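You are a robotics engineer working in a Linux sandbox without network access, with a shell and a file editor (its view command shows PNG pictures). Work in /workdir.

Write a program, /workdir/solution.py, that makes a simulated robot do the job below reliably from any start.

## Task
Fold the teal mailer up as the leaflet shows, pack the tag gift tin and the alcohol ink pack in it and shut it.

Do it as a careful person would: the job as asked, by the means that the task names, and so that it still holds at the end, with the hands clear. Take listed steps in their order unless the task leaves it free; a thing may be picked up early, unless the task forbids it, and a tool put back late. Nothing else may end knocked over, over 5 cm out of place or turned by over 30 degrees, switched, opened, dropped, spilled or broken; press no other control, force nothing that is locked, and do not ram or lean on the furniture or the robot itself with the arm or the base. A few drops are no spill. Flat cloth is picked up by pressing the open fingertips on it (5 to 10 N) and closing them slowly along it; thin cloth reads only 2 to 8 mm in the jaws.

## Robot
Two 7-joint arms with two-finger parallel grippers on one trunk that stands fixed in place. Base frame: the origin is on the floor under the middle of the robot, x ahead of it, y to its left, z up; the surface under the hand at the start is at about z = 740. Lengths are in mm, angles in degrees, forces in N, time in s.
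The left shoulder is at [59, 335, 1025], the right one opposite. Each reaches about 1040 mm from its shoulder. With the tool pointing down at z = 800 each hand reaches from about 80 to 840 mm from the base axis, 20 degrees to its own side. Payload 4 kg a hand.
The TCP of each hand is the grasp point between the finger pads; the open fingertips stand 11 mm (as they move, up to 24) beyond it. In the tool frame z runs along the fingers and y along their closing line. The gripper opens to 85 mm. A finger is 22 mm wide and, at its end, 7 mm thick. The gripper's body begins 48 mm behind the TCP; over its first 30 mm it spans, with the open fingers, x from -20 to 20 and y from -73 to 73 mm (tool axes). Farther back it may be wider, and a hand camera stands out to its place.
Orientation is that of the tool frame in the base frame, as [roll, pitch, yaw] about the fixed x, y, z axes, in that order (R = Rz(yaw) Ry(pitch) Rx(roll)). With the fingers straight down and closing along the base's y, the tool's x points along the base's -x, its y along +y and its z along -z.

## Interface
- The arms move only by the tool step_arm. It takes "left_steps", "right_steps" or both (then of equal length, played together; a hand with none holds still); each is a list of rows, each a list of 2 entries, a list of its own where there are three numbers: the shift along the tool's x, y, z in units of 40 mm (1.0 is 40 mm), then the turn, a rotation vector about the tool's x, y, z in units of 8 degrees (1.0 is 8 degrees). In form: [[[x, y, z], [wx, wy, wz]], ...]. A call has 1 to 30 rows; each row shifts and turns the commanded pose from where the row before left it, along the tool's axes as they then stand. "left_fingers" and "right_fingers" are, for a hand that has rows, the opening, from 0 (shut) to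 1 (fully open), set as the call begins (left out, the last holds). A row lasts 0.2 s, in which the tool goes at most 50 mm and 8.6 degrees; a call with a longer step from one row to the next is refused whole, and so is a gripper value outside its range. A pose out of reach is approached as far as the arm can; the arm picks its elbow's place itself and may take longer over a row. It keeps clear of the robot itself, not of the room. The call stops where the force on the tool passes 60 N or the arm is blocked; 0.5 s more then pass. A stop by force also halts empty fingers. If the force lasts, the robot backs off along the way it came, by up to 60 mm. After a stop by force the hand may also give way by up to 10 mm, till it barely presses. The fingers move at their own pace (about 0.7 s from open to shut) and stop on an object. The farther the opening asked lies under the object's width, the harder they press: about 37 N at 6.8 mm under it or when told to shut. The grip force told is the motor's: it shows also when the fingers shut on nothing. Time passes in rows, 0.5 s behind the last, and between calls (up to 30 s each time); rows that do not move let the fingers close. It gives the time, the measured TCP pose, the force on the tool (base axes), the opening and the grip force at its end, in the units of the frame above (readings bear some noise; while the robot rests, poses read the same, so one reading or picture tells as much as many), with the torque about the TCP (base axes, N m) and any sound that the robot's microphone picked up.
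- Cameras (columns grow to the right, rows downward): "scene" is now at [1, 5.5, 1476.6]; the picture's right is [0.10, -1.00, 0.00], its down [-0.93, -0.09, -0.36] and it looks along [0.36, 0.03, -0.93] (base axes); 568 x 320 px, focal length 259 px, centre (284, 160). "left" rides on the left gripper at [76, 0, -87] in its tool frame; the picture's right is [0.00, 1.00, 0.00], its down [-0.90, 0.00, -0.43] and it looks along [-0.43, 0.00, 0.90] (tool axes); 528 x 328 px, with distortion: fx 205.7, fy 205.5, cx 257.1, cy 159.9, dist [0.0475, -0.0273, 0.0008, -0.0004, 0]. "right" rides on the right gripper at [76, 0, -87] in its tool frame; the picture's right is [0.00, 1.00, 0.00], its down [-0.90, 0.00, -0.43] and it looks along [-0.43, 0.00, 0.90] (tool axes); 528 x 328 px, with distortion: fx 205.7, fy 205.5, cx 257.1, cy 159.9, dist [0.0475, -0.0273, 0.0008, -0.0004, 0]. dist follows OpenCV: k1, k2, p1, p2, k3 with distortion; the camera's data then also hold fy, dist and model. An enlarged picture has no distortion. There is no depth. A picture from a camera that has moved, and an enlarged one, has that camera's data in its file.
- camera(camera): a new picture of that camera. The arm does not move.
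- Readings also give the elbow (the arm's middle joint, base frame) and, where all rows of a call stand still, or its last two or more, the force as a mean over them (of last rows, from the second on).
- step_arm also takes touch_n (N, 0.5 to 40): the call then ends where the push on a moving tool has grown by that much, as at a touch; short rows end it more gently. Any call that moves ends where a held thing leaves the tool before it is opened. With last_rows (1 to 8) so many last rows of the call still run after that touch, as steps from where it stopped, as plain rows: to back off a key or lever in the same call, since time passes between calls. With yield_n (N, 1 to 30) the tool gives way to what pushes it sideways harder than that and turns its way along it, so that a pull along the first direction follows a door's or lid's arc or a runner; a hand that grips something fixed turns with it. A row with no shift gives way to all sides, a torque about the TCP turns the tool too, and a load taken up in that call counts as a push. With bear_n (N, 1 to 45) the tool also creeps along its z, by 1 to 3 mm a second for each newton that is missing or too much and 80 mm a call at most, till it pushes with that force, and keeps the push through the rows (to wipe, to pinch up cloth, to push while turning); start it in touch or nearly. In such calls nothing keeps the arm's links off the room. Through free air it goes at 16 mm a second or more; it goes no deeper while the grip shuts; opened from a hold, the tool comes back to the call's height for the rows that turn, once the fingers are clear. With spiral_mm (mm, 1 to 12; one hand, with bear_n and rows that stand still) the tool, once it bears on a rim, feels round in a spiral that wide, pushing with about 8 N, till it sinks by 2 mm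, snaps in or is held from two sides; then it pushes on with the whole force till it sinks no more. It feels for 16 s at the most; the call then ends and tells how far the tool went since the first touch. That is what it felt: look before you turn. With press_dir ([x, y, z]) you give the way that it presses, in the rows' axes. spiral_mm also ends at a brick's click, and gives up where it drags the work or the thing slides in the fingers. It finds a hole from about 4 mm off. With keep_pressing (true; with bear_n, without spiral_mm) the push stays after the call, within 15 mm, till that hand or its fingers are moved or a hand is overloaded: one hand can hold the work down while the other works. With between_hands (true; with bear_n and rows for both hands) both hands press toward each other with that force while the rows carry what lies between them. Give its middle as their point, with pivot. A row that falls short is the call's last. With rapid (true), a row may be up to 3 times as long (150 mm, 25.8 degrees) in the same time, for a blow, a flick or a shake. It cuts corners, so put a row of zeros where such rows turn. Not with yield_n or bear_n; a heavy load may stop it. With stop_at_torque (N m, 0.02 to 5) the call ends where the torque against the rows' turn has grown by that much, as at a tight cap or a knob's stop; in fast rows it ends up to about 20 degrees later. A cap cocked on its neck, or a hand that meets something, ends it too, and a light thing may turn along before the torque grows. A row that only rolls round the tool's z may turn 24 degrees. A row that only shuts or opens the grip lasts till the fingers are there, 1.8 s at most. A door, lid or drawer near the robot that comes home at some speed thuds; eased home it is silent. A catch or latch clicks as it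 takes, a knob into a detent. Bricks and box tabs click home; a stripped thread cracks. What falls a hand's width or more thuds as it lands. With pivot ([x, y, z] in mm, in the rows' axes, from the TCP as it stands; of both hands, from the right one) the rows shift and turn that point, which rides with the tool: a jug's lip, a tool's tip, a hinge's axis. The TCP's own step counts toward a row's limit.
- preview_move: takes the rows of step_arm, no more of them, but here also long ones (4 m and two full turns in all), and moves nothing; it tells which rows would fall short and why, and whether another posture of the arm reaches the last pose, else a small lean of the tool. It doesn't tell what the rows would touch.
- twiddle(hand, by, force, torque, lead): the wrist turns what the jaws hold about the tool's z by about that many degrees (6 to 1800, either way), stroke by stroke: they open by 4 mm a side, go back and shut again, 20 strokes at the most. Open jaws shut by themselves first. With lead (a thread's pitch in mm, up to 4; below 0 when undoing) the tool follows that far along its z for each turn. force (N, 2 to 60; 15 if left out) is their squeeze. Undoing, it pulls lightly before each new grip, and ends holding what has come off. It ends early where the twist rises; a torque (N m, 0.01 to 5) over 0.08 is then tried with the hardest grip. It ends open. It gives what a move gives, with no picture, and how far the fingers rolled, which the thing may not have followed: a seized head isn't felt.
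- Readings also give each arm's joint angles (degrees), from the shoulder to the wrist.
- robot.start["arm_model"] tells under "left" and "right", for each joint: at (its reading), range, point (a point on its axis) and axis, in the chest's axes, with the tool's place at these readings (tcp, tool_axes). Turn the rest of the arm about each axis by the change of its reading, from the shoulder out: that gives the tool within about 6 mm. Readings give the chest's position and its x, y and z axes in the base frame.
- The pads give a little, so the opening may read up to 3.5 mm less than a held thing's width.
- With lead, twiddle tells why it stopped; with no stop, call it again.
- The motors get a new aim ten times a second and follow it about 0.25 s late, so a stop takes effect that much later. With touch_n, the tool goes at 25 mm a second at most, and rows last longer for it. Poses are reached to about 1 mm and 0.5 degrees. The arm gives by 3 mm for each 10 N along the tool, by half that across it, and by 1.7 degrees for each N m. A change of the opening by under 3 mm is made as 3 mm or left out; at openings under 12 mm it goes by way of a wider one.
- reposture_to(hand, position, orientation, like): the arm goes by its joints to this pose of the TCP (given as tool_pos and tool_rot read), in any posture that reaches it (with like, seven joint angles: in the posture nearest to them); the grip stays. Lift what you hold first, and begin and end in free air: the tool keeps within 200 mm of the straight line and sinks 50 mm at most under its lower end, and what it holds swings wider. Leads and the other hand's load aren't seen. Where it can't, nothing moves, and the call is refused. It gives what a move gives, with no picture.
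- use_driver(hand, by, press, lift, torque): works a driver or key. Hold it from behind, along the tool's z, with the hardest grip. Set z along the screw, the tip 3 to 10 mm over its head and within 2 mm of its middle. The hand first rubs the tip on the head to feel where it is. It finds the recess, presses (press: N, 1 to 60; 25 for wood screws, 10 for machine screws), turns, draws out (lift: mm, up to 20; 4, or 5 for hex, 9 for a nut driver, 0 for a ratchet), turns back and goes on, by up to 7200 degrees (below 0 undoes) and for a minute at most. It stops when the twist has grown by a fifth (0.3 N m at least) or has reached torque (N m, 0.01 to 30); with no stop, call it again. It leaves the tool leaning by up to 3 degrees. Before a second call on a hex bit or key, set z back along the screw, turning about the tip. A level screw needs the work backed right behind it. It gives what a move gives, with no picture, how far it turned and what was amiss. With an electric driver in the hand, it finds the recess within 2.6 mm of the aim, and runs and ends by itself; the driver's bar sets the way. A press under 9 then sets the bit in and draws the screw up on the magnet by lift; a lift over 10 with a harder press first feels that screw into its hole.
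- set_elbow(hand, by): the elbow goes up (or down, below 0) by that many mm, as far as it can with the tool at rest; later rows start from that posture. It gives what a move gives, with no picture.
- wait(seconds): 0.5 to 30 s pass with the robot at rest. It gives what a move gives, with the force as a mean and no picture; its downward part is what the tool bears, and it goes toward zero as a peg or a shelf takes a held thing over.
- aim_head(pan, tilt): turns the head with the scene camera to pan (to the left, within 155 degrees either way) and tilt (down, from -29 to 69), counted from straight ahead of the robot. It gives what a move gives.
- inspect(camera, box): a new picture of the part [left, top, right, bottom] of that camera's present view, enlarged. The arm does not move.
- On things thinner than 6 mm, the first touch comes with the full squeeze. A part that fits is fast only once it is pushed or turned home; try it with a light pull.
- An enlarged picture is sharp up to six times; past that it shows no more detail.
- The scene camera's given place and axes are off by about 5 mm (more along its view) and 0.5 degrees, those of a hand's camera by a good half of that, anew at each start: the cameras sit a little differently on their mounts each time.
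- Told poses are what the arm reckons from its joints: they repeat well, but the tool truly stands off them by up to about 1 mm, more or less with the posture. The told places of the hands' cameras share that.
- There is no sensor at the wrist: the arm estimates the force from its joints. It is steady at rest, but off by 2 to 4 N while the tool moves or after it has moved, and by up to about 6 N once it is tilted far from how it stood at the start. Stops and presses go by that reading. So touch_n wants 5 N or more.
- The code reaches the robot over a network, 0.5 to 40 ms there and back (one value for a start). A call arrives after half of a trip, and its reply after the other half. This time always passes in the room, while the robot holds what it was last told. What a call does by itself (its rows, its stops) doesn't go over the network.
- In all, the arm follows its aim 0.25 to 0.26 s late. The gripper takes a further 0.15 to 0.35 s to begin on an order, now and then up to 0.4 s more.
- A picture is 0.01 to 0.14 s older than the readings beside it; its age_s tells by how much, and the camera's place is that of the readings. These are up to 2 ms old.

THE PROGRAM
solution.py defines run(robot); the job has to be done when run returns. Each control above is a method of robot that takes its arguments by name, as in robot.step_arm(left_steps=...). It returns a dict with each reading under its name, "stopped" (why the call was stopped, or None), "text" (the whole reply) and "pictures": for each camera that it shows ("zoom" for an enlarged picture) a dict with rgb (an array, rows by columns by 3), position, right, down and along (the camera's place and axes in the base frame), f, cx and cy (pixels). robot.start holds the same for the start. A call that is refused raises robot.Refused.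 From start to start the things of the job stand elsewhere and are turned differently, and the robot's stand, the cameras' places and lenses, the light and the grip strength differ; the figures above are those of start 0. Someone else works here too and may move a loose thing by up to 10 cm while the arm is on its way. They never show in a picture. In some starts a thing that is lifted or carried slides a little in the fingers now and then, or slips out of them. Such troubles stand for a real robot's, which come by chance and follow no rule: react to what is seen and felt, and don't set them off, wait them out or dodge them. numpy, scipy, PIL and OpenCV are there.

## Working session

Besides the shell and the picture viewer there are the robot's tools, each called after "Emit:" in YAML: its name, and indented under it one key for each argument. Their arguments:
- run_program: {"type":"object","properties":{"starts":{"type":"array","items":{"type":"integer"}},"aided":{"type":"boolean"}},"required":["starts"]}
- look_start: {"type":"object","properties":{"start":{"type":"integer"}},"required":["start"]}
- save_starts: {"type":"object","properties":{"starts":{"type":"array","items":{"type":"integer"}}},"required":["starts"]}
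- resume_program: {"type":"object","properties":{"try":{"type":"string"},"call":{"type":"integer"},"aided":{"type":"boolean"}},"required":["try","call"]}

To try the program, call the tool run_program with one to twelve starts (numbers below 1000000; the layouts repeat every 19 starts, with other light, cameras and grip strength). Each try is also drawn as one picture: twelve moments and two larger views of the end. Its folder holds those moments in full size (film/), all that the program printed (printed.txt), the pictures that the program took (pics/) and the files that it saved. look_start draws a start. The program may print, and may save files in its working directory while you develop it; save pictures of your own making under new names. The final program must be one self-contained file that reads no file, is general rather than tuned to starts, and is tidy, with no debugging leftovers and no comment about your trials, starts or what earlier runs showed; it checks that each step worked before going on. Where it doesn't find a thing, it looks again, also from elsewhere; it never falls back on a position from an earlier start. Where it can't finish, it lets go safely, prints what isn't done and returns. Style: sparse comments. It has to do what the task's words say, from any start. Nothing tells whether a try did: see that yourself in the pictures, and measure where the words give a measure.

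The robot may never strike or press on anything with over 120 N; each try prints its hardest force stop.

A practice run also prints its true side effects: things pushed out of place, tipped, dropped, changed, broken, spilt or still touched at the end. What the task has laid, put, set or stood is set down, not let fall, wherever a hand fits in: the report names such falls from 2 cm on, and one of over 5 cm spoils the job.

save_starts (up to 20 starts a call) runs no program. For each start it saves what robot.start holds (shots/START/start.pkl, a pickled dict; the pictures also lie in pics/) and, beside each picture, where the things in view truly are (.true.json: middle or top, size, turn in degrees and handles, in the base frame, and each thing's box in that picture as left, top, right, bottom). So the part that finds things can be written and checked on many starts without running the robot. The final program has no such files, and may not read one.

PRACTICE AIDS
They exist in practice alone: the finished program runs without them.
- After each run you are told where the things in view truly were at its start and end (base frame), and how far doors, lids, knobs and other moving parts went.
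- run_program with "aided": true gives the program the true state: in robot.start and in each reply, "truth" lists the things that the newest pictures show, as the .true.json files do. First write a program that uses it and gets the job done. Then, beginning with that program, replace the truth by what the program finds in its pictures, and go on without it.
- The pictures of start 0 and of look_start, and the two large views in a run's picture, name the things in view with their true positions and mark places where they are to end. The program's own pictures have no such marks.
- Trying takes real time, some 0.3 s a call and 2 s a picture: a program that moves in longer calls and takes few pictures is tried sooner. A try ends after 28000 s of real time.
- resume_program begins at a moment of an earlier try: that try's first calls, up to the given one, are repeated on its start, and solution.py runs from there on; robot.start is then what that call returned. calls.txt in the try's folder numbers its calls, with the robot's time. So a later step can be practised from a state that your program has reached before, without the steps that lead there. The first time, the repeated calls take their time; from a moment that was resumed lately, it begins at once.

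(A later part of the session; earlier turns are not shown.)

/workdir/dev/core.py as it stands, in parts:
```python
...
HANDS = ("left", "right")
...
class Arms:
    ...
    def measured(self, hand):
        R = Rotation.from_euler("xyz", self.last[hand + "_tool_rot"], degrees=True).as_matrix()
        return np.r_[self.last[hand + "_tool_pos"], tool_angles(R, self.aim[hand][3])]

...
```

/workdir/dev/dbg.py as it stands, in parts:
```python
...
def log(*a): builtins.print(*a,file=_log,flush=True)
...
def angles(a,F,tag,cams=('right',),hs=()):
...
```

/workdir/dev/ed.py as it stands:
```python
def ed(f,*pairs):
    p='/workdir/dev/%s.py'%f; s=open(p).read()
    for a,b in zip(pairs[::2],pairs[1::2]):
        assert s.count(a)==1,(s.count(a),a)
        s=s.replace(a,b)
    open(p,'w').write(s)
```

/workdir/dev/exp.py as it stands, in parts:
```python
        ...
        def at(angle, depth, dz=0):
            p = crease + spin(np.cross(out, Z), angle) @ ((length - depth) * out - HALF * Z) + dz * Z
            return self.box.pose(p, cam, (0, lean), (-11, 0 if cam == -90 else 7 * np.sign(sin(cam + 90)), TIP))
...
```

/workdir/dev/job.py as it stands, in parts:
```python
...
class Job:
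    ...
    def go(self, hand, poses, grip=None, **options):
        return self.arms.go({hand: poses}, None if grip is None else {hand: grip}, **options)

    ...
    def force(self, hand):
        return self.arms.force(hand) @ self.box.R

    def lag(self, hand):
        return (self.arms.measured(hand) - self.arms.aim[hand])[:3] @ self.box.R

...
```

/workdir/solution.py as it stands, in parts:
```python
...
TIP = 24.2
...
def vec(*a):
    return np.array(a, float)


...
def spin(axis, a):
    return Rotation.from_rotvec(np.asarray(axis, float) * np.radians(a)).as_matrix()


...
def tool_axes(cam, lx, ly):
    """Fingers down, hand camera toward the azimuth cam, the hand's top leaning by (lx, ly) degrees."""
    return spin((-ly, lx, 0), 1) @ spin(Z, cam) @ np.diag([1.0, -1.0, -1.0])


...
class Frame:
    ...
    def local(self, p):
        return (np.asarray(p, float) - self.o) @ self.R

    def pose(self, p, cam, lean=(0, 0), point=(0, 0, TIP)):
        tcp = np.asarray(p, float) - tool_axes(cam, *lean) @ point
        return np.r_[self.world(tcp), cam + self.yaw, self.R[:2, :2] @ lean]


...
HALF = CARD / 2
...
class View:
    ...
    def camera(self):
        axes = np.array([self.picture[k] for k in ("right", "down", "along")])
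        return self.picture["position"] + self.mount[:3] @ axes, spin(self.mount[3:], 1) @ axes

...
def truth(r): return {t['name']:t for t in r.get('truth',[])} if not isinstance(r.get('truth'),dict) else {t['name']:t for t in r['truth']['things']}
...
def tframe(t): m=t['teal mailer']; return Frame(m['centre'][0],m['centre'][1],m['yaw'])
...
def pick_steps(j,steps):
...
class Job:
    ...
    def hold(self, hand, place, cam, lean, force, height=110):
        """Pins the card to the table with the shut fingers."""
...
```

```bash
cd /workdir; dev/lg - | grep -v '^ J '
```

```text
#### 069_start13
 V1 t=145 q0.95 (467 0 -90.1) err -1 1 -0.1 BW=84/85 LBE=-19/-18 RBE=-17/-18
hold t=150.4 | l e[3.2 4.9 11.2] F[-1.8 3. 20.3] w0.0 j18,152
pre 0.6 push 12 rows 2 lean 0 cam -90 | before 0.1 lag [-1. -7.4 0.1] | top 11.4 lag [-0.1 -6.4 -1.2]
pre 2.8 push 12 rows 2 lean 0 cam -90 | before 0.0 lag [-2. -7.6 0.2] | top 11.1 lag [-1. -6.7 -1.4]
pre 0.6 push 6 rows 2 lean 0 cam -90 | before 0.0 lag [-0.9 -4.4 0.1] | top 0.0 lag [-1.1 -0.4 0.8]
pre 2.8 push 6 rows 2 lean 0 cam -90 | before 0.0 lag [-1.6 -4.3 0.] | top 0.6 lag [-0.8 -0.7 1.2]
pre 2.8 push 18 rows 2 lean 0 cam -90 | before 0.6 lag [-1.5 -10.8 -0.1] | top 10.9 lag [-0.4 -7.4 -1.6]
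pre 2.8 push 12 rows 1 lean 0 cam -90 | before 0.1 lag [-1.5 -7.6 0.2] | top 11.8 lag [-0.7 -6.7 -0.5]
pre 2.8 push 12 rows 6 lean 0 cam -90 | before 0.0 lag [-1.7 -6.8 0.1] | top 12.1 lag [-1.5 -6.7 -0.2]
pre 2.8 push 12 rows 2 lean 3 cam -90 | before 0.0 lag [-1.9 -7.1 0.3] | top 12.0 lag [-1.6 -6.7 -0.6]
pre 2.8 push 12 rows 2 lean -1.5 cam -90 | before 0.0 lag [-1.3 -6.7 -0.2] | top 11.9 lag [-1.3 -6.7 -1.]
pre 2.8 push 12 rows 2 lean 0 cam -70 | before 0.0 lag [-1.7 -9.8 0.1] | top 11.7 lag [-0.7 -7.9 -0.4]
pre 0.6 push 12 rows 2 lean 0 cam -90 | before 0.0 lag [-2.2 -7.5 1.4] | top 0.0 lag [-1.5 -1.1 1.8]
pre 2.8 push 12 rows 2 lean 0 cam -90 | before 0.0 lag [-1.3 -7.3 0.2] | top 12.2 lag [-1.5 -7.3 -0.2]
pre 0.6 push 6 rows 2 lean 0 cam -90 | before 0.0 lag [-1.1 -4.4 0.8] | top 0.4 lag [-1.8 -0.9 1.9]
pre 2.8 push 6 rows 2 lean 0 cam -90 | before 0.4 lag [-1.6 -4.5 -0.1] | top 0.1 lag [-1.8 0. 2.3]
pre 2.8 push 18 rows 2 lean 0 cam -90 | before 0.1 lag [-2.1 -10.6 0.] | top 11.5 lag [-0.7 -8.1 -0.4]
pre 2.8 push 12 rows 1 lean 0 cam -90 | before 0.0 lag [-1.2 -7.3 0.1] | top 12.2 lag [-1. -7.3 -0.2]
pre 2.8 push 12 rows 6 lean 0 cam -90 | before 0.0 lag [-0.8 -7.6 -0.1] | top 12.3 lag [-1. -7.5 -0.5]
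pre 2.8 push 12 rows 2 lean 3 cam -90 | before 0.0 lag [-1.8 -7.8 -0.1] | top 13.0 lag [-1.8 -7.2 0.1]
pre 2.8 push 12 rows 2 lean -1.5 cam -90 | before 0.0 lag [-2. -7.5 0.1] | top 12.8 lag [-1.4 -7.1 0.6]
pre 2.8 push 12 rows 2 lean 0 cam -70 | before 0.0 lag [-2.5 -2.4 2.1] | top 0.0 lag [-1.7 -1.4 2.7]
```

```bash
cd /workdir; python3 - <<'E'
import sys; sys.path.insert(0,'dev')
from ed import ed
ed('job','''            tare = self.force(hand)
            self.go(hand, at(0, -5, -2), speed=3)
            dz = self.arms.measured(hand)[2] - at(0, 0)[2]
            self.go(hand, at(0, 3, dz - 0.6), speed=3)
            felt = (self.force(hand) - tare) @ normal
            depth = 3 + np.clip((push - felt) / 1.8, -2, 7)
            log('  pry %s dz %.1f felt %.1f lag %.1f depth %.1f' % (name, dz, felt, self.lag(hand) @ normal, depth))  #D
            arc = [at(a, depth + sag * min(a / 25, 1), dz) for a in np.linspace(0, top, rows + 1)]
            self.go(hand, [at(0, depth, dz - 0.6), *arc], speed=40)
''','''            self.go(hand, at(0, -5, -2), speed=3)
            dz = self.lag(hand)[2] - 2
            self.go(hand, [at(0, -5, dz - 3), at(0, push - 1, dz - 3)], speed=3)
            depth = push - 1 + np.clip(push - self.lag(hand) @ normal, -4, 5)
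            log('  pry %s dz %.1f up %.1f lag %.1f depth %.1f' % (name, dz, self.lag(hand)[2] - 3, self.lag(hand) @ normal, depth))  #D
            arc = [at(a, depth + sag * min(a / 25, 1), dz) for a in np.linspace(0, top, rows + 1)[1:]]
            self.go(hand, [at(0, depth, dz - 3), *arc], speed=40)
            angles(self.arms, self.box, 'pried', [hand], [hand])  #D
''','''        """Lifts a flap by the friction of the fingertips against its edge, till it stays up by enough degrees."""''',
'''        """Lifts a flap by the friction of the fingertips against its edge, till it stays up by enough degrees.
        push is how far the arm is to give, in mm."""''',
"164.7, -109, 7, 40","164.7, -109, 4.5, 40","68.5, -90, 12, 42","68.5, -90, 7.5, 42","68.8, cam, 10, 55","68.8, cam, 7, 55","77, cam, 8, 50","77, cam, 6, 50",
"for _ in range(7):\n            self.go(hand, at(top, -14), 0, speed=12 if _ else 35)","for attempt in range(9):\n            self.go(hand, at(top, -14), 0, speed=12 if attempt else 35)")
ed('dbg','''def watch(a,paths,grip):
''','''REC=[]
def watch(a,paths,grip):
    REC.append(dict(t=a.last['clock'],paths={h:np.array([a.aim[h],*p]) for h,p in paths.items()},q0={h:a.last[h+'_joint angles'] for h in paths}))
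''','''    NCALL[0]+=1
''','''    NCALL[0]+=1
    if REC and 'q1' not in REC[-1]:
        REC[-1].update(q1={h:r[h+'_joint angles'] for h in HANDS},el={h:r[h+'_elbow'] for h in HANDS},t1=r['clock'],stopped=r['stopped'])
        with open('rec.pkl','ab') as f: pickle.dump(REC[-1],f)
''')
E
dev/mk 067_start10 front
```

```text
067_start10 t 133.7 call [['112', '133.7', 's', 'step_arm']]
```

Emit:
resume_program:
  try: "067_start10"
  call: 112
  aided: true

```text
start 10: the program ran to its end; ended at 194 s after 37 calls; force stops 0; side effects: none; picture: runs/070_start10/film.png
truly, at the start (base frame, mm): teal mailer middle [390.0, 22.0, 741.0], turned -80.0 degrees; tag gift tin middle [386.0, 327.0, 748.0], turned -40.0 degrees; teal mailer inside top [393.0, 23.0, 743.0], turned -80.0 degrees; alcohol ink pack middle [401.0, -374.0, 754.0], turned -28.0 degrees; teal mailer left back ear middle [458.0, 151.0, 741.0], turned to 0.0 degrees (shut 90.0, open 0.0); teal mailer left lid wing middle [549.0, 159.0, 741.0], turned to 0.0 degrees (shut 90.0, open 0.0); teal mailer left inner wall middle [355.0, 222.0, 741.0], turned to 0.0 degrees (shut 90.0, open 0.0); teal mailer left wall top middle [361.0, 186.0, 741.0], turned to 0.0 degrees (shut 90.0, open 0.0); teal mailer left outer wall middle [368.0, 148.0, 741.0], turned to -0.0 degrees (shut 90.0, open 0.0); teal mailer right inner wall middle [424.0, -178.0, 741.0], turned to 0.0 degrees (shut 90.0, open 0.0); teal mailer right wall top middle [418.0, -141.0, 741.0], turned to 0.0 degrees (shut 90.0, open 0.0); teal mailer right back ear middle [498.0, -76.0, 741.0], turned to 0.0 degrees (shut 90.0, open 0.0); teal mailer back wall middle [479.0, 38.0, 741.0], turned to -0.0 degrees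 (shut 90.0, open 0.0); teal mailer lid middle [567.0, 53.0, 741.0], turned to -0.0 degrees (shut 90.0, open 0.0); teal mailer right outer wall middle [411.0, -104.0, 741.0], turned to -0.0 degrees (shut 90.0, open 0.0); teal mailer right lid wing middle [586.0, -53.0, 741.0], turned to 0.0 degrees (shut 90.0, open 0.0)
truly, at the end (base frame, mm): teal mailer middle [470.0, 1.0, 741.0], turned -88.0 degrees; tag gift tin middle [395.0, 340.0, 748.0], turned 0.0 degrees; teal mailer inside top [474.0, 2.0, 743.0], turned -88.0 degrees; alcohol ink pack middle [401.0, -374.0, 754.0], turned -28.0 degrees; teal mailer left lid wing middle [546.0, 111.0, 863.0], turned to 0.1 degrees (shut 90.0, open 0.0); teal mailer right lid wing middle [552.0, -104.0, 863.0], turned to 1.3 degrees (shut 90.0, open 0.0); teal mailer left inner wall middle [464.0, 204.0, 742.0], turned to 0.3 degrees (shut 90.0, open 0.0); teal mailer right inner wall middle [477.0, -202.0, 742.0], turned to 0.0 degrees (shut 90.0, open 0.0); teal mailer left wall top middle [465.0, 167.0, 742.0], turned to -0.4 degrees (shut 90.0, open 0.0); teal mailer right wall top middle [476.0, -164.0, 742.0], turned to 0.0 degrees (shut 90.0, open 0.0); teal mailer left back ear middle [538.0, 117.0, 772.0], turned to -20.0 degrees (shut 90.0, open 0.0); teal mailer tuck flap middle [565.0, 4.0, 948.0], turned to -0.8 degrees (shut 90.0, open 0.0); teal mailer right back ear middle [545.0, -110.0, 772.0], turned to -20.0 degrees (shut 90.0, open 0.0); teal mailer left outer wall middle [466.0, 129.0, 742.0], turned to 0.1 degrees (shut 90.0, open 0.0); teal mailer right outer wall middle [474.0, -126.0, 742.0], turned to 0.0 degrees (shut 90.0, open 0.0); teal mailer right front ear middle [385.0, -116.0, 747.0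], turned to 0.0 degrees (shut 90.0, open 0.0)
truly, parts that move: teal mailer left back ear turns from 90 (shut) to 0 (open) degrees: 0 at the start, -41.1 to 0.1 on the way, -20 at the end; teal mailer left lid wing turns from 90 (shut) to 0 (open) degrees: 0 at the start, 0 to 0.1 on the way, 0.1 at the end; teal mailer left inner wall turns from 90 (shut) to 0 (open) degrees: 0 at the start, 0 to 0.7 on the way, 0.3 at the end; teal mailer left wall top turns from 90 (shut) to 0 (open) degrees: 0 at the start, -0.6 to 0 on the way, -0.4 at the end; teal mailer left outer wall turns from 90 (shut) to 0 (open) degrees: -0 at the start, -0 to 0.6 on the way, 0.1 at the end; teal mailer right inner wall turns from 90 (shut) to 0 (open) degrees: 0 at the start, 0 to 0 on the way, 0 at the end; teal mailer right wall top turns from 90 (shut) to 0 (open) degrees: 0 at the start, 0 to 0.1 on the way, 0 at the end; teal mailer right back ear turns from 90 (shut) to 0 (open) degrees: 0 at the start, -41.1 to 0 on the way, -20 at the end
Not done: the front wall, the right ears, the left ears, the right side, the left side, packing the alcohol ink pack, packing the tag gift tin, the wings, shutting the lid (the front panel stands at 11 degrees).
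```

```bash
cd /workdir; dev/lg - | grep -v '^ J '
```

```text
#### 070_start10
== the front wall t=133.7
 V1 t=137 q0.92 (467 1 -90.2) err -1 1 -0.2 BW=82/83 LBE=-19/-20 RBE=-20/-20
hold t=141.9 | l e[1.2 5.5 11.4] F[-3.3 2.4 18.7] w0.0 j19,146
 V2 t=145 q0.91 (469 1 -90.1) err -0 2 -0.1
 pry front dz -0.3 up 0.1 lag 6.1 depth 7.9
 >> pried t=150.5 BW=79 LBE=-20 RBE=-20 M[1.8 1.3 1.] y-90 t0 | r e[-0.1 -0.4 0.5] F[-0.2 0.1 -0.6]
 V3 t=151 q0.91 (469 1 -89.7) err -1 2 0.3
 pry front dz -0.2 up -0.1 lag 5.7 depth 8.3
 >> pried t=157.2 FW=7 M[2.6 1.7 1.] y-89 t0 | r e[0.2 0. 0.7] F[0.9 0.7 -1.5]
 V4 t=158 q0.92 (471 -0 -89.2) err -0 2 -0.2 FW=11/7 ROW=4/0
 >> over t=164.4 FW=10 M[1. 3.5 1.] y-88 t0 | r e[0.3 0.1 0.8] F[1.1 -0.7 -0.2]
 reposture 10.6 s
 V5 t=194 q0.82 (469 3 -88.0) err -1 2 -0.0 BW=78 LFE=-17 RFE=-17/0
STUCK the front panel stands at 11 degrees
Not done: the front wall, the right ears, the left ears, the right side, the left side, packing the alcohol ink pack, packing the tag gift tin, the wings, shutting the lid (the front panel stands at 11 degrees).
```

```bash
cd /workdir; cat > dev/exp.py <<'E'
def exp(self):
    self.hold("left", (0, 15), -108, (-26, -2), (0, 4, 24))
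    hand, crease, out, length = 'right', vec(24, -56.5, HALF), -Y, 68.5
    def T():
        t = truth(self.robot.camera(camera='right'))
        if 'teal mailer' in t: self.box = tframe(t)
        return t.get('teal mailer front wall', {}).get('now', -99)
    def trial(depth, k, step, tops=(26,), l0=0):
        def at(angle, depth, dz=0):
            p = crease + spin(np.cross(out, Z), angle) @ ((length - depth) * out - HALF * Z) + dz * Z
            return self.box.pose(p, -90, (0, l0 + k * angle), (-11, 0, TIP))
        self.go(hand, at(26, -14), 0)
        a0 = T()
        self.go(hand, at(0, -5, 5))
        self.go(hand, at(0, -5, -2), speed=3)
        dz = self.lag(hand)[2] - 2
        self.go(hand, [at(0, -5, dz - 3), at(0, depth, dz - 3)], speed=3)
        s = 'depth %s k %s step %s | before %s lag %s' % (depth, k, step, a0, self.lag(hand) - (0, 0, 3)); cur = 0
        for top in tops:
            self.go(hand, [at(a, depth, dz) for a in np.linspace(cur, top, int((top - cur) / step) + 1)[1:]], speed=40); cur = top
            m = self.arms.measured(hand); tip = self.box.local(m[:3] + tool_axes(*m[3:]) @ (-11, 0, TIP)) - crease - dz * Z
            a1 = T(); q = spin(X, a1) @ tip
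            s += ' | %d: %s lag %s on face r %.1f h %.1f' % (top, a1, self.lag(hand), -q[1], q[2])
        log(s)
        self.go(hand, at(top, -14), speed=12)
    for k in range(2):
        trial(7.5, 0, 6.5); trial(7.5, 0, 2); trial(7.5, 0.4, 6.5); trial(7.5, -0.5, 6.5); trial(11, 0, 6.5); trial(7.5, 0, 13)
    trial(7.5, 0, 7, (14, 21, 28, 35, 42))
def run(robot):
    job = Job(robot); pick_steps(job, [('front', 0)]); exp(job)
E
dev/mk 067_start10 front front; cat dev/exp.py >> solution.py
```

```text
067_start10 t 133.7 call [['112', '133.7', 's', 'step_arm']]
```

Emit:
resume_program:
  try: "067_start10"
  call: 112
  aided: true

```text
start 10: the program ran to its end; ended at 238 s after 120 calls; force stops 0; side effects: order mailer is still touched; picture: runs/071_start10/film.png
truly, at the start (base frame, mm): teal mailer middle [390.0, 22.0, 741.0], turned -80.0 degrees; tag gift tin middle [386.0, 327.0, 748.0], turned -40.0 degrees; teal mailer inside top [393.0, 23.0, 743.0], turned -80.0 degrees; alcohol ink pack middle [401.0, -374.0, 754.0], turned -28.0 degrees; teal mailer left back ear middle [458.0, 151.0, 741.0], turned to 0.0 degrees (shut 90.0, open 0.0); teal mailer left lid wing middle [549.0, 159.0, 741.0], turned to 0.0 degrees (shut 90.0, open 0.0); teal mailer left inner wall middle [355.0, 222.0, 741.0], turned to 0.0 degrees (shut 90.0, open 0.0); teal mailer left wall top middle [361.0, 186.0, 741.0], turned to 0.0 degrees (shut 90.0, open 0.0); teal mailer left outer wall middle [368.0, 148.0, 741.0], turned to -0.0 degrees (shut 90.0, open 0.0); teal mailer right inner wall middle [424.0, -178.0, 741.0], turned to 0.0 degrees (shut 90.0, open 0.0); teal mailer right wall top middle [418.0, -141.0, 741.0], turned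 to 0.0 degrees (shut 90.0, open 0.0); teal mailer right back ear middle [498.0, -76.0, 741.0], turned to 0.0 degrees (shut 90.0, open 0.0); teal mailer back wall middle [479.0, 38.0, 741.0], turned to -0.0 degrees (shut 90.0, open 0.0); teal mailer lid middle [567.0, 53.0, 741.0], turned to -0.0 degrees (shut 90.0, open 0.0); teal mailer right outer wall middle [411.0, -104.0, 741.0], turned to -0.0 degrees (shut 90.0, open 0.0); teal mailer right lid wing middle [586.0, -53.0, 741.0], turned to 0.0 degrees (shut 90.0, open 0.0)
truly, at the end (base frame, mm): teal mailer middle [472.0, -2.0, 741.0], turned -89.0 degrees; tag gift tin middle [395.0, 340.0, 748.0], turned 0.0 degrees; teal mailer inside top [476.0, -1.0, 743.0], turned -89.0 degrees; alcohol ink pack middle [401.0, -374.0, 754.0], turned -28.0 degrees; teal mailer back wall middle [535.0, 0.0, 776.0], turned to 79.3 degrees (shut 90.0, open 0.0); teal mailer front wall middle [382.0, -4.0, 751.0], turned to 16.9 degrees (shut 90.0, open 0.0); teal mailer lid middle [551.0, 0.0, 863.0], turned to 0.5 degrees (shut 90.0, open 0.0); teal mailer left back ear middle [540.0, 114.0, 772.0], turned to -19.9 degrees (shut 90.0, open 0.0); teal mailer right front ear middle [386.0, -119.0, 751.0], turned to 0.0 degrees (shut 90.0, open 0.0); teal mailer left outer wall middle [469.0, 126.0, 742.0], turned to 0.7 degrees (shut 90.0, open 0.0); teal mailer right back ear middle [545.0, -113.0, 772.0], turned to -19.9 degrees (shut 90.0, open 0.0); teal mailer right outer wall middle [475.0, -130.0, 742.0], turned to 0.0 degrees (shut 90.0, open 0.0); teal mailer left lid wing middle [548.0, 108.0, 863.0], turned to 0.1 degrees (shut 90.0, open 0.0); teal mailer left front ear middle [381.0, 111.0, 751.0], turned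 to 0.0 degrees (shut 90.0, open 0.0); teal mailer right lid wing middle [553.0, -107.0, 863.0], turned to 1.2 degrees (shut 90.0, open 0.0); teal mailer left wall top middle [468.0, 164.0, 742.0], turned to -0.4 degrees (shut 90.0, open 0.0)
truly, parts that move: teal mailer left back ear turns from 90 (shut) to 0 (open) degrees: 0 at the start, -20 to 0 on the way, -19.9 at the end; teal mailer left lid wing turns from 90 (shut) to 0 (open) degrees: 0 at the start, 0 to 0.1 on the way, 0.1 at the end; teal mailer left inner wall turns from 90 (shut) to 0 (open) degrees: 0 at the start, 0 to 0.5 on the way, 0.5 at the end; teal mailer left wall top turns from 90 (shut) to 0 (open) degrees: 0 at the start, -0.5 to 0 on the way, -0.4 at the end; teal mailer left outer wall turns from 90 (shut) to 0 (open) degrees: -0 at the start, -0 to 0.7 on the way, 0.7 at the end; teal mailer right inner wall turns from 90 (shut) to 0 (open) degrees: 0 at the start, 0 to 0 on the way, 0 at the end; teal mailer right wall top turns from 90 (shut) to 0 (open) degrees: 0 at the start, 0 to 0.1 on the way, 0.1 at the end; teal mailer right back ear turns from 90 (shut) to 0 (open) degrees: 0 at the start, -20 to 0 on the way, -19.9 at the end
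```

```bash
cd /workdir; cat runs/071*/log.txt | sed 's/  */ /g'
```

```text
 V1 t=136 q0.91 (467 1 -90.1) err -1 1 -0.1 BW=83/83 LBE=-19/-20 RBE=-20/-20
hold t=141.0 | l e[ 2.2 5. 10.8] F[-1.5 2.6 18.5] w0.0 j19,145
depth 7.5 k 0 step 6.5 | before 0.1 lag [-0.4 -6.5 -0.1] | 26: 0.1 lag [ 0.3 -0.3 0.1] on face r 55.7 h 25.6
depth 7.5 k 0 step 2 | before 0.1 lag [-0.5 -6.5 0.1] | 26: 22.3 lag [ 0.5 -6.3 -0.7] on face r 66.8 h -0.7
depth 7.5 k 0.4 step 6.5 | before 4.3 lag [-0.6 -6.4 0. ] | 26: 27.2 lag [ 0.2 -5.5 -0.4] on face r 66.0 h -5.8
depth 7.5 k -0.5 step 6.5 | before 7.4 lag [-0. -5.9 0. ] | 26: 28.6 lag [ 0.2 -2.5 -0.3] on face r 63.0 h -5.8
depth 11 k 0 step 6.5 | before 8.5 lag [-0.5 -9. 0.1] | 26: 30.9 lag [ 0.1 -4.8 0.2] on face r 61.5 h -8.8
depth 7.5 k 0 step 13 | before 10.1 lag [-0.7 -5.4 -0.2] | 26: 30.2 lag [ 0.4 -3.4 -0.5] on face r 63.6 h -8.1
depth 7.5 k 0 step 6.5 | before 10.6 lag [-0.6 -5.3 0.2] | 26: 29.4 lag [ 0.4 -3.8 -0.3] on face r 64.1 h -7.3
depth 7.5 k 0 step 2 | before 10.8 lag [-0.4 -5.4 -0.1] | 26: 29.5 lag [ 0.6 -3.7 -0.5] on face r 64.0 h -7.5
depth 7.5 k 0.4 step 6.5 | before 11.1 lag [-0.7 -5.2 0.1] | 26: 32.4 lag [ 0.3 -4.1 0.8] on face r 64.5 h -9.8
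depth 7.5 k -0.5 step 6.5 | before 12.1 lag [-0.2 -5.3 0.1] | 26: 29.8 lag [ 0. -2.2 1. ] on face r 63.2 h -5.6
depth 11 k 0 step 6.5 | before 12.0 lag [-0.4 -8.6 -0.1] | 26: 34.3 lag [ 0.3 -3.6 -0. ] on face r 59.7 h -11.8
depth 7.5 k 0 step 13 | before 13.1 lag [-0. -5.2 -0.5] | 26: 32.0 lag [ 0.6 -3. 0.6] on face r 63.5 h -8.9
depth 7.5 k 0 step 7 | before 13.2 lag [ 0.4 -5.4 -0.4] | 14: 24.9 lag [ 0.7 -2.7 0.6] on face r 62.4 h -13.5 | 21: 29.2 lag [ 0.4 -2.7 0.7] on face r 63.0 h -10.8 | 28: 33.1 lag [ 0. -3.2 0.5] on face r 63.7 h -8.2 | 35: 38.1 lag [ 0.5 -3.5 0.2] on face r 63.8 h -6.8 | 42: 43.9 lag [ 0.6 -3.4 0. ] on face r 63.5 h -5.9
```

```bash
cd /workdir; ls; ls dev; wc -l dev/core.py dev/see.py dev/job.py dev/dbg.py; cat dev/core.py
```

```text
dev
pics
runs
shots
solution.py
start0
view
core.py
core_old.py
dbg.py
dbg_old.py
e1.py
e2.py
e3.py
e4.py
e5.py
e6.py
ed.py
exp.py
g
g2.py
geo.py
head.py
job.py
job_old.py
kin.py
lg
lib.py
mk
r.py
see.py
sh.py
v.py
vis.py
vv.py
  150 dev/core.py
  243 dev/see.py
  678 dev/job.py
   91 dev/dbg.py
 1162 total
import cv2
import numpy as np
from scipy.spatial.transform import Rotation

TABLE = 740.0
TIP = 24.2
HANDS = ("left", "right")
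SIDE = {"left": -1, "right": 1}
OTHER = {"left": "right", "right": "left"}
X, Y, Z = np.eye(3)


class Stuck(Exception):
    """A step did not go as it should."""


def vec(*a):
    return np.array(a, float)


def sin(a):
    return np.sin(np.radians(a))


def cos(a):
    return np.cos(np.radians(a))


def spin(axis, a):
    return Rotation.from_rotvec(np.asarray(axis, float) * np.radians(a)).as_matrix()


def wrap(a, period=360):
    return (a + period / 2) % period - period / 2


def tool_axes(cam, lx, ly):
    """Fingers down, hand camera toward the azimuth cam, the hand's top leaning by (lx, ly) degrees."""
    return spin((-ly, lx, 0), 1) @ spin(Z, cam) @ np.diag([1.0, -1.0, -1.0])


def tool_angles(R, near):
    up = -R[:, 2]
    lean = up[:2] / max(np.hypot(*up[:2]), 1e-9) * np.degrees(np.arccos(min(up[2], 1)))
    x = tool_axes(0, *lean).T @ R[:, 0]
    return np.r_[near + wrap(-np.degrees(np.arctan2(x[1], x[0])) - near), lean]


def tip_length(opening):
    return TIP - 13.2 * (opening / 85) ** 2.5


class Frame:
    """A place on the table. A hand's pose is [x, y, z, cam, lx, ly] in the base frame."""

    def __init__(self, x, y, yaw):
        self.yaw, self.o, self.R = yaw, vec(x, y, TABLE), spin(Z, yaw)

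    def world(self, p):
        return np.asarray(p, float) @ self.R.T + self.o

    def local(self, p):
        return (np.asarray(p, float) - self.o) @ self.R

    def pose(self, p, cam, lean=(0, 0), point=(0, 0, TIP)):
        tcp = np.asarray(p, float) - tool_axes(cam, *lean) @ point
        return np.r_[self.world(tcp), cam + self.yaw, self.R[:2, :2] @ lean]


class Arms:
    def __init__(self, robot):
        self.robot, self.last = robot, robot.start
        self.aim, self.holding = {}, False
        for hand in HANDS:
            self.aim[hand] = vec(0, 0, 0, -180 + SIDE[hand] * (self.last[hand + "_joint angles"][6] - 160), 0, 0)
            self.aim[hand] = self.measured(hand)

    def measured(self, hand):
        R = Rotation.from_euler("xyz", self.last[hand + "_tool_rot"], degrees=True).as_matrix()
        return np.r_[self.last[hand + "_tool_pos"], tool_angles(R, self.aim[hand][3])]

    def force(self, hand):
        return np.array(self.last[hand + "_ft_force"])

    def opening(self, hand):
        return self.last[hand + "_gripper_width"]

    def rows(self, hand, path):
        rows = []
        for a, b in zip([self.aim[hand], *path], path):
            Ra, Rb = tool_axes(*a[3:]), tool_axes(*b[3:])
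            turn = np.degrees(Rotation.from_matrix(Ra.T @ Rb).as_rotvec())
            rows.append([(Ra.T @ (b[:3] - a[:3]) / 40).tolist(), (turn / 8).tolist()])
        return rows

    def tangled(self, hand):
        elbow = self.last[hand + "_elbow"]
        return self.last[hand + "_joint angles"][5] < 12 or not 250 < abs(elbow[1]) < 480 or elbow[2] < 1330

    def reposture(self, hand, pose):
        """Goes to the pose with the elbow up. False if the robot finds no way."""
        roll = float(np.clip(160 + (pose[3] + 180) * SIDE[hand], -170, 170))
        turn = Rotation.from_matrix(tool_axes(*pose[3:])).as_euler("xyz", degrees=True)
        t0 = self.last['clock']  #D
        try:
            self.last = self.robot.reposture_to(hand=hand, position=pose[:3].tolist(), orientation=turn.tolist(),
                                                like=[0, 15, -15, 105, 5, 66, roll])
        except self.robot.Refused:
            log('  REFUSED reposture', hand, repr(sys.exc_info()[1])[:300]); joints(self, hand)  #D
            return False
        trace(self.last); log('  reposture %.1f s' % (self.last['clock'] - t0)); joints(self, hand)  #D
        self.aim[hand] = pose
        if self.last["stopped"]:
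            self.aim[hand] = self.measured(hand)
            raise Stuck(f"the {hand} arm was stopped")
        return True

    def go(self, ways, grip=None, speed=35, rest=0, **options):
        """Moves the hands through their poses together, at speed mm a row. False if a touch ended the move."""
        grip = grip or {}
        ways = {h: np.vstack([self.aim[h], np.reshape(ways.get(h, []), (-1, 6))]) for h in HANDS if h in ways or h in grip}
        n = max(map(len, ways.values()))
        ways = {h: np.vstack([w, *[w[-1]] * (n - len(w))]) for h, w in ways.items()}
        paths = {h: [] for h in ways}
        for i in range(n - 1):
            steps = [w[i + 1] - w[i] for w in ways.values()]
            k = max(max(np.linalg.norm(d[:3]) / speed, np.linalg.norm(d[3:]) / 7.5) for d in steps)
            for h, w in ways.items():
                paths[h] += list(np.linspace(w[i], w[i + 1], int(np.ceil(max(k, 0.5))) + 1)[1:])
        paths = {h: p + [ways[h][-1]] * rest for h, p in paths.items()}
        while any(paths.values()):
            part = {h: p[:30] for h, p in paths.items()}
            call = {h + "_steps": self.rows(h, p) for h, p in part.items()}
            call.update({h + "_fingers": float(np.clip(w / 85, 0, 1)) for h, w in grip.items()})
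            watch(self, part, grip)  #D
            self.last = self.robot.step_arm(**call, **options)
            trace(self.last)  #D
            stop, short = self.last["stopped"] or "", "out of reach" in self.last["text"]
            if not stop and not short:
                self.aim.update({h: p[-1] for h, p in part.items()})
                paths = {h: p[30:] for h, p in paths.items()}
                continue
            self.aim.update({h: self.measured(h) for h in part})
            if "touch_n" in options and not short and "limit" not in stop and "held thing" not in stop:
                return False
            if "held thing" not in stop or self.holding:
                raise Stuck(stop or "a hand could not reach its place")
            done = np.argmin(sum(np.linalg.norm(np.array(p) - self.aim[h], axis=1) for h, p in part.items()))
            paths = {h: p[done:] for h, p in paths.items()}
        return True
```

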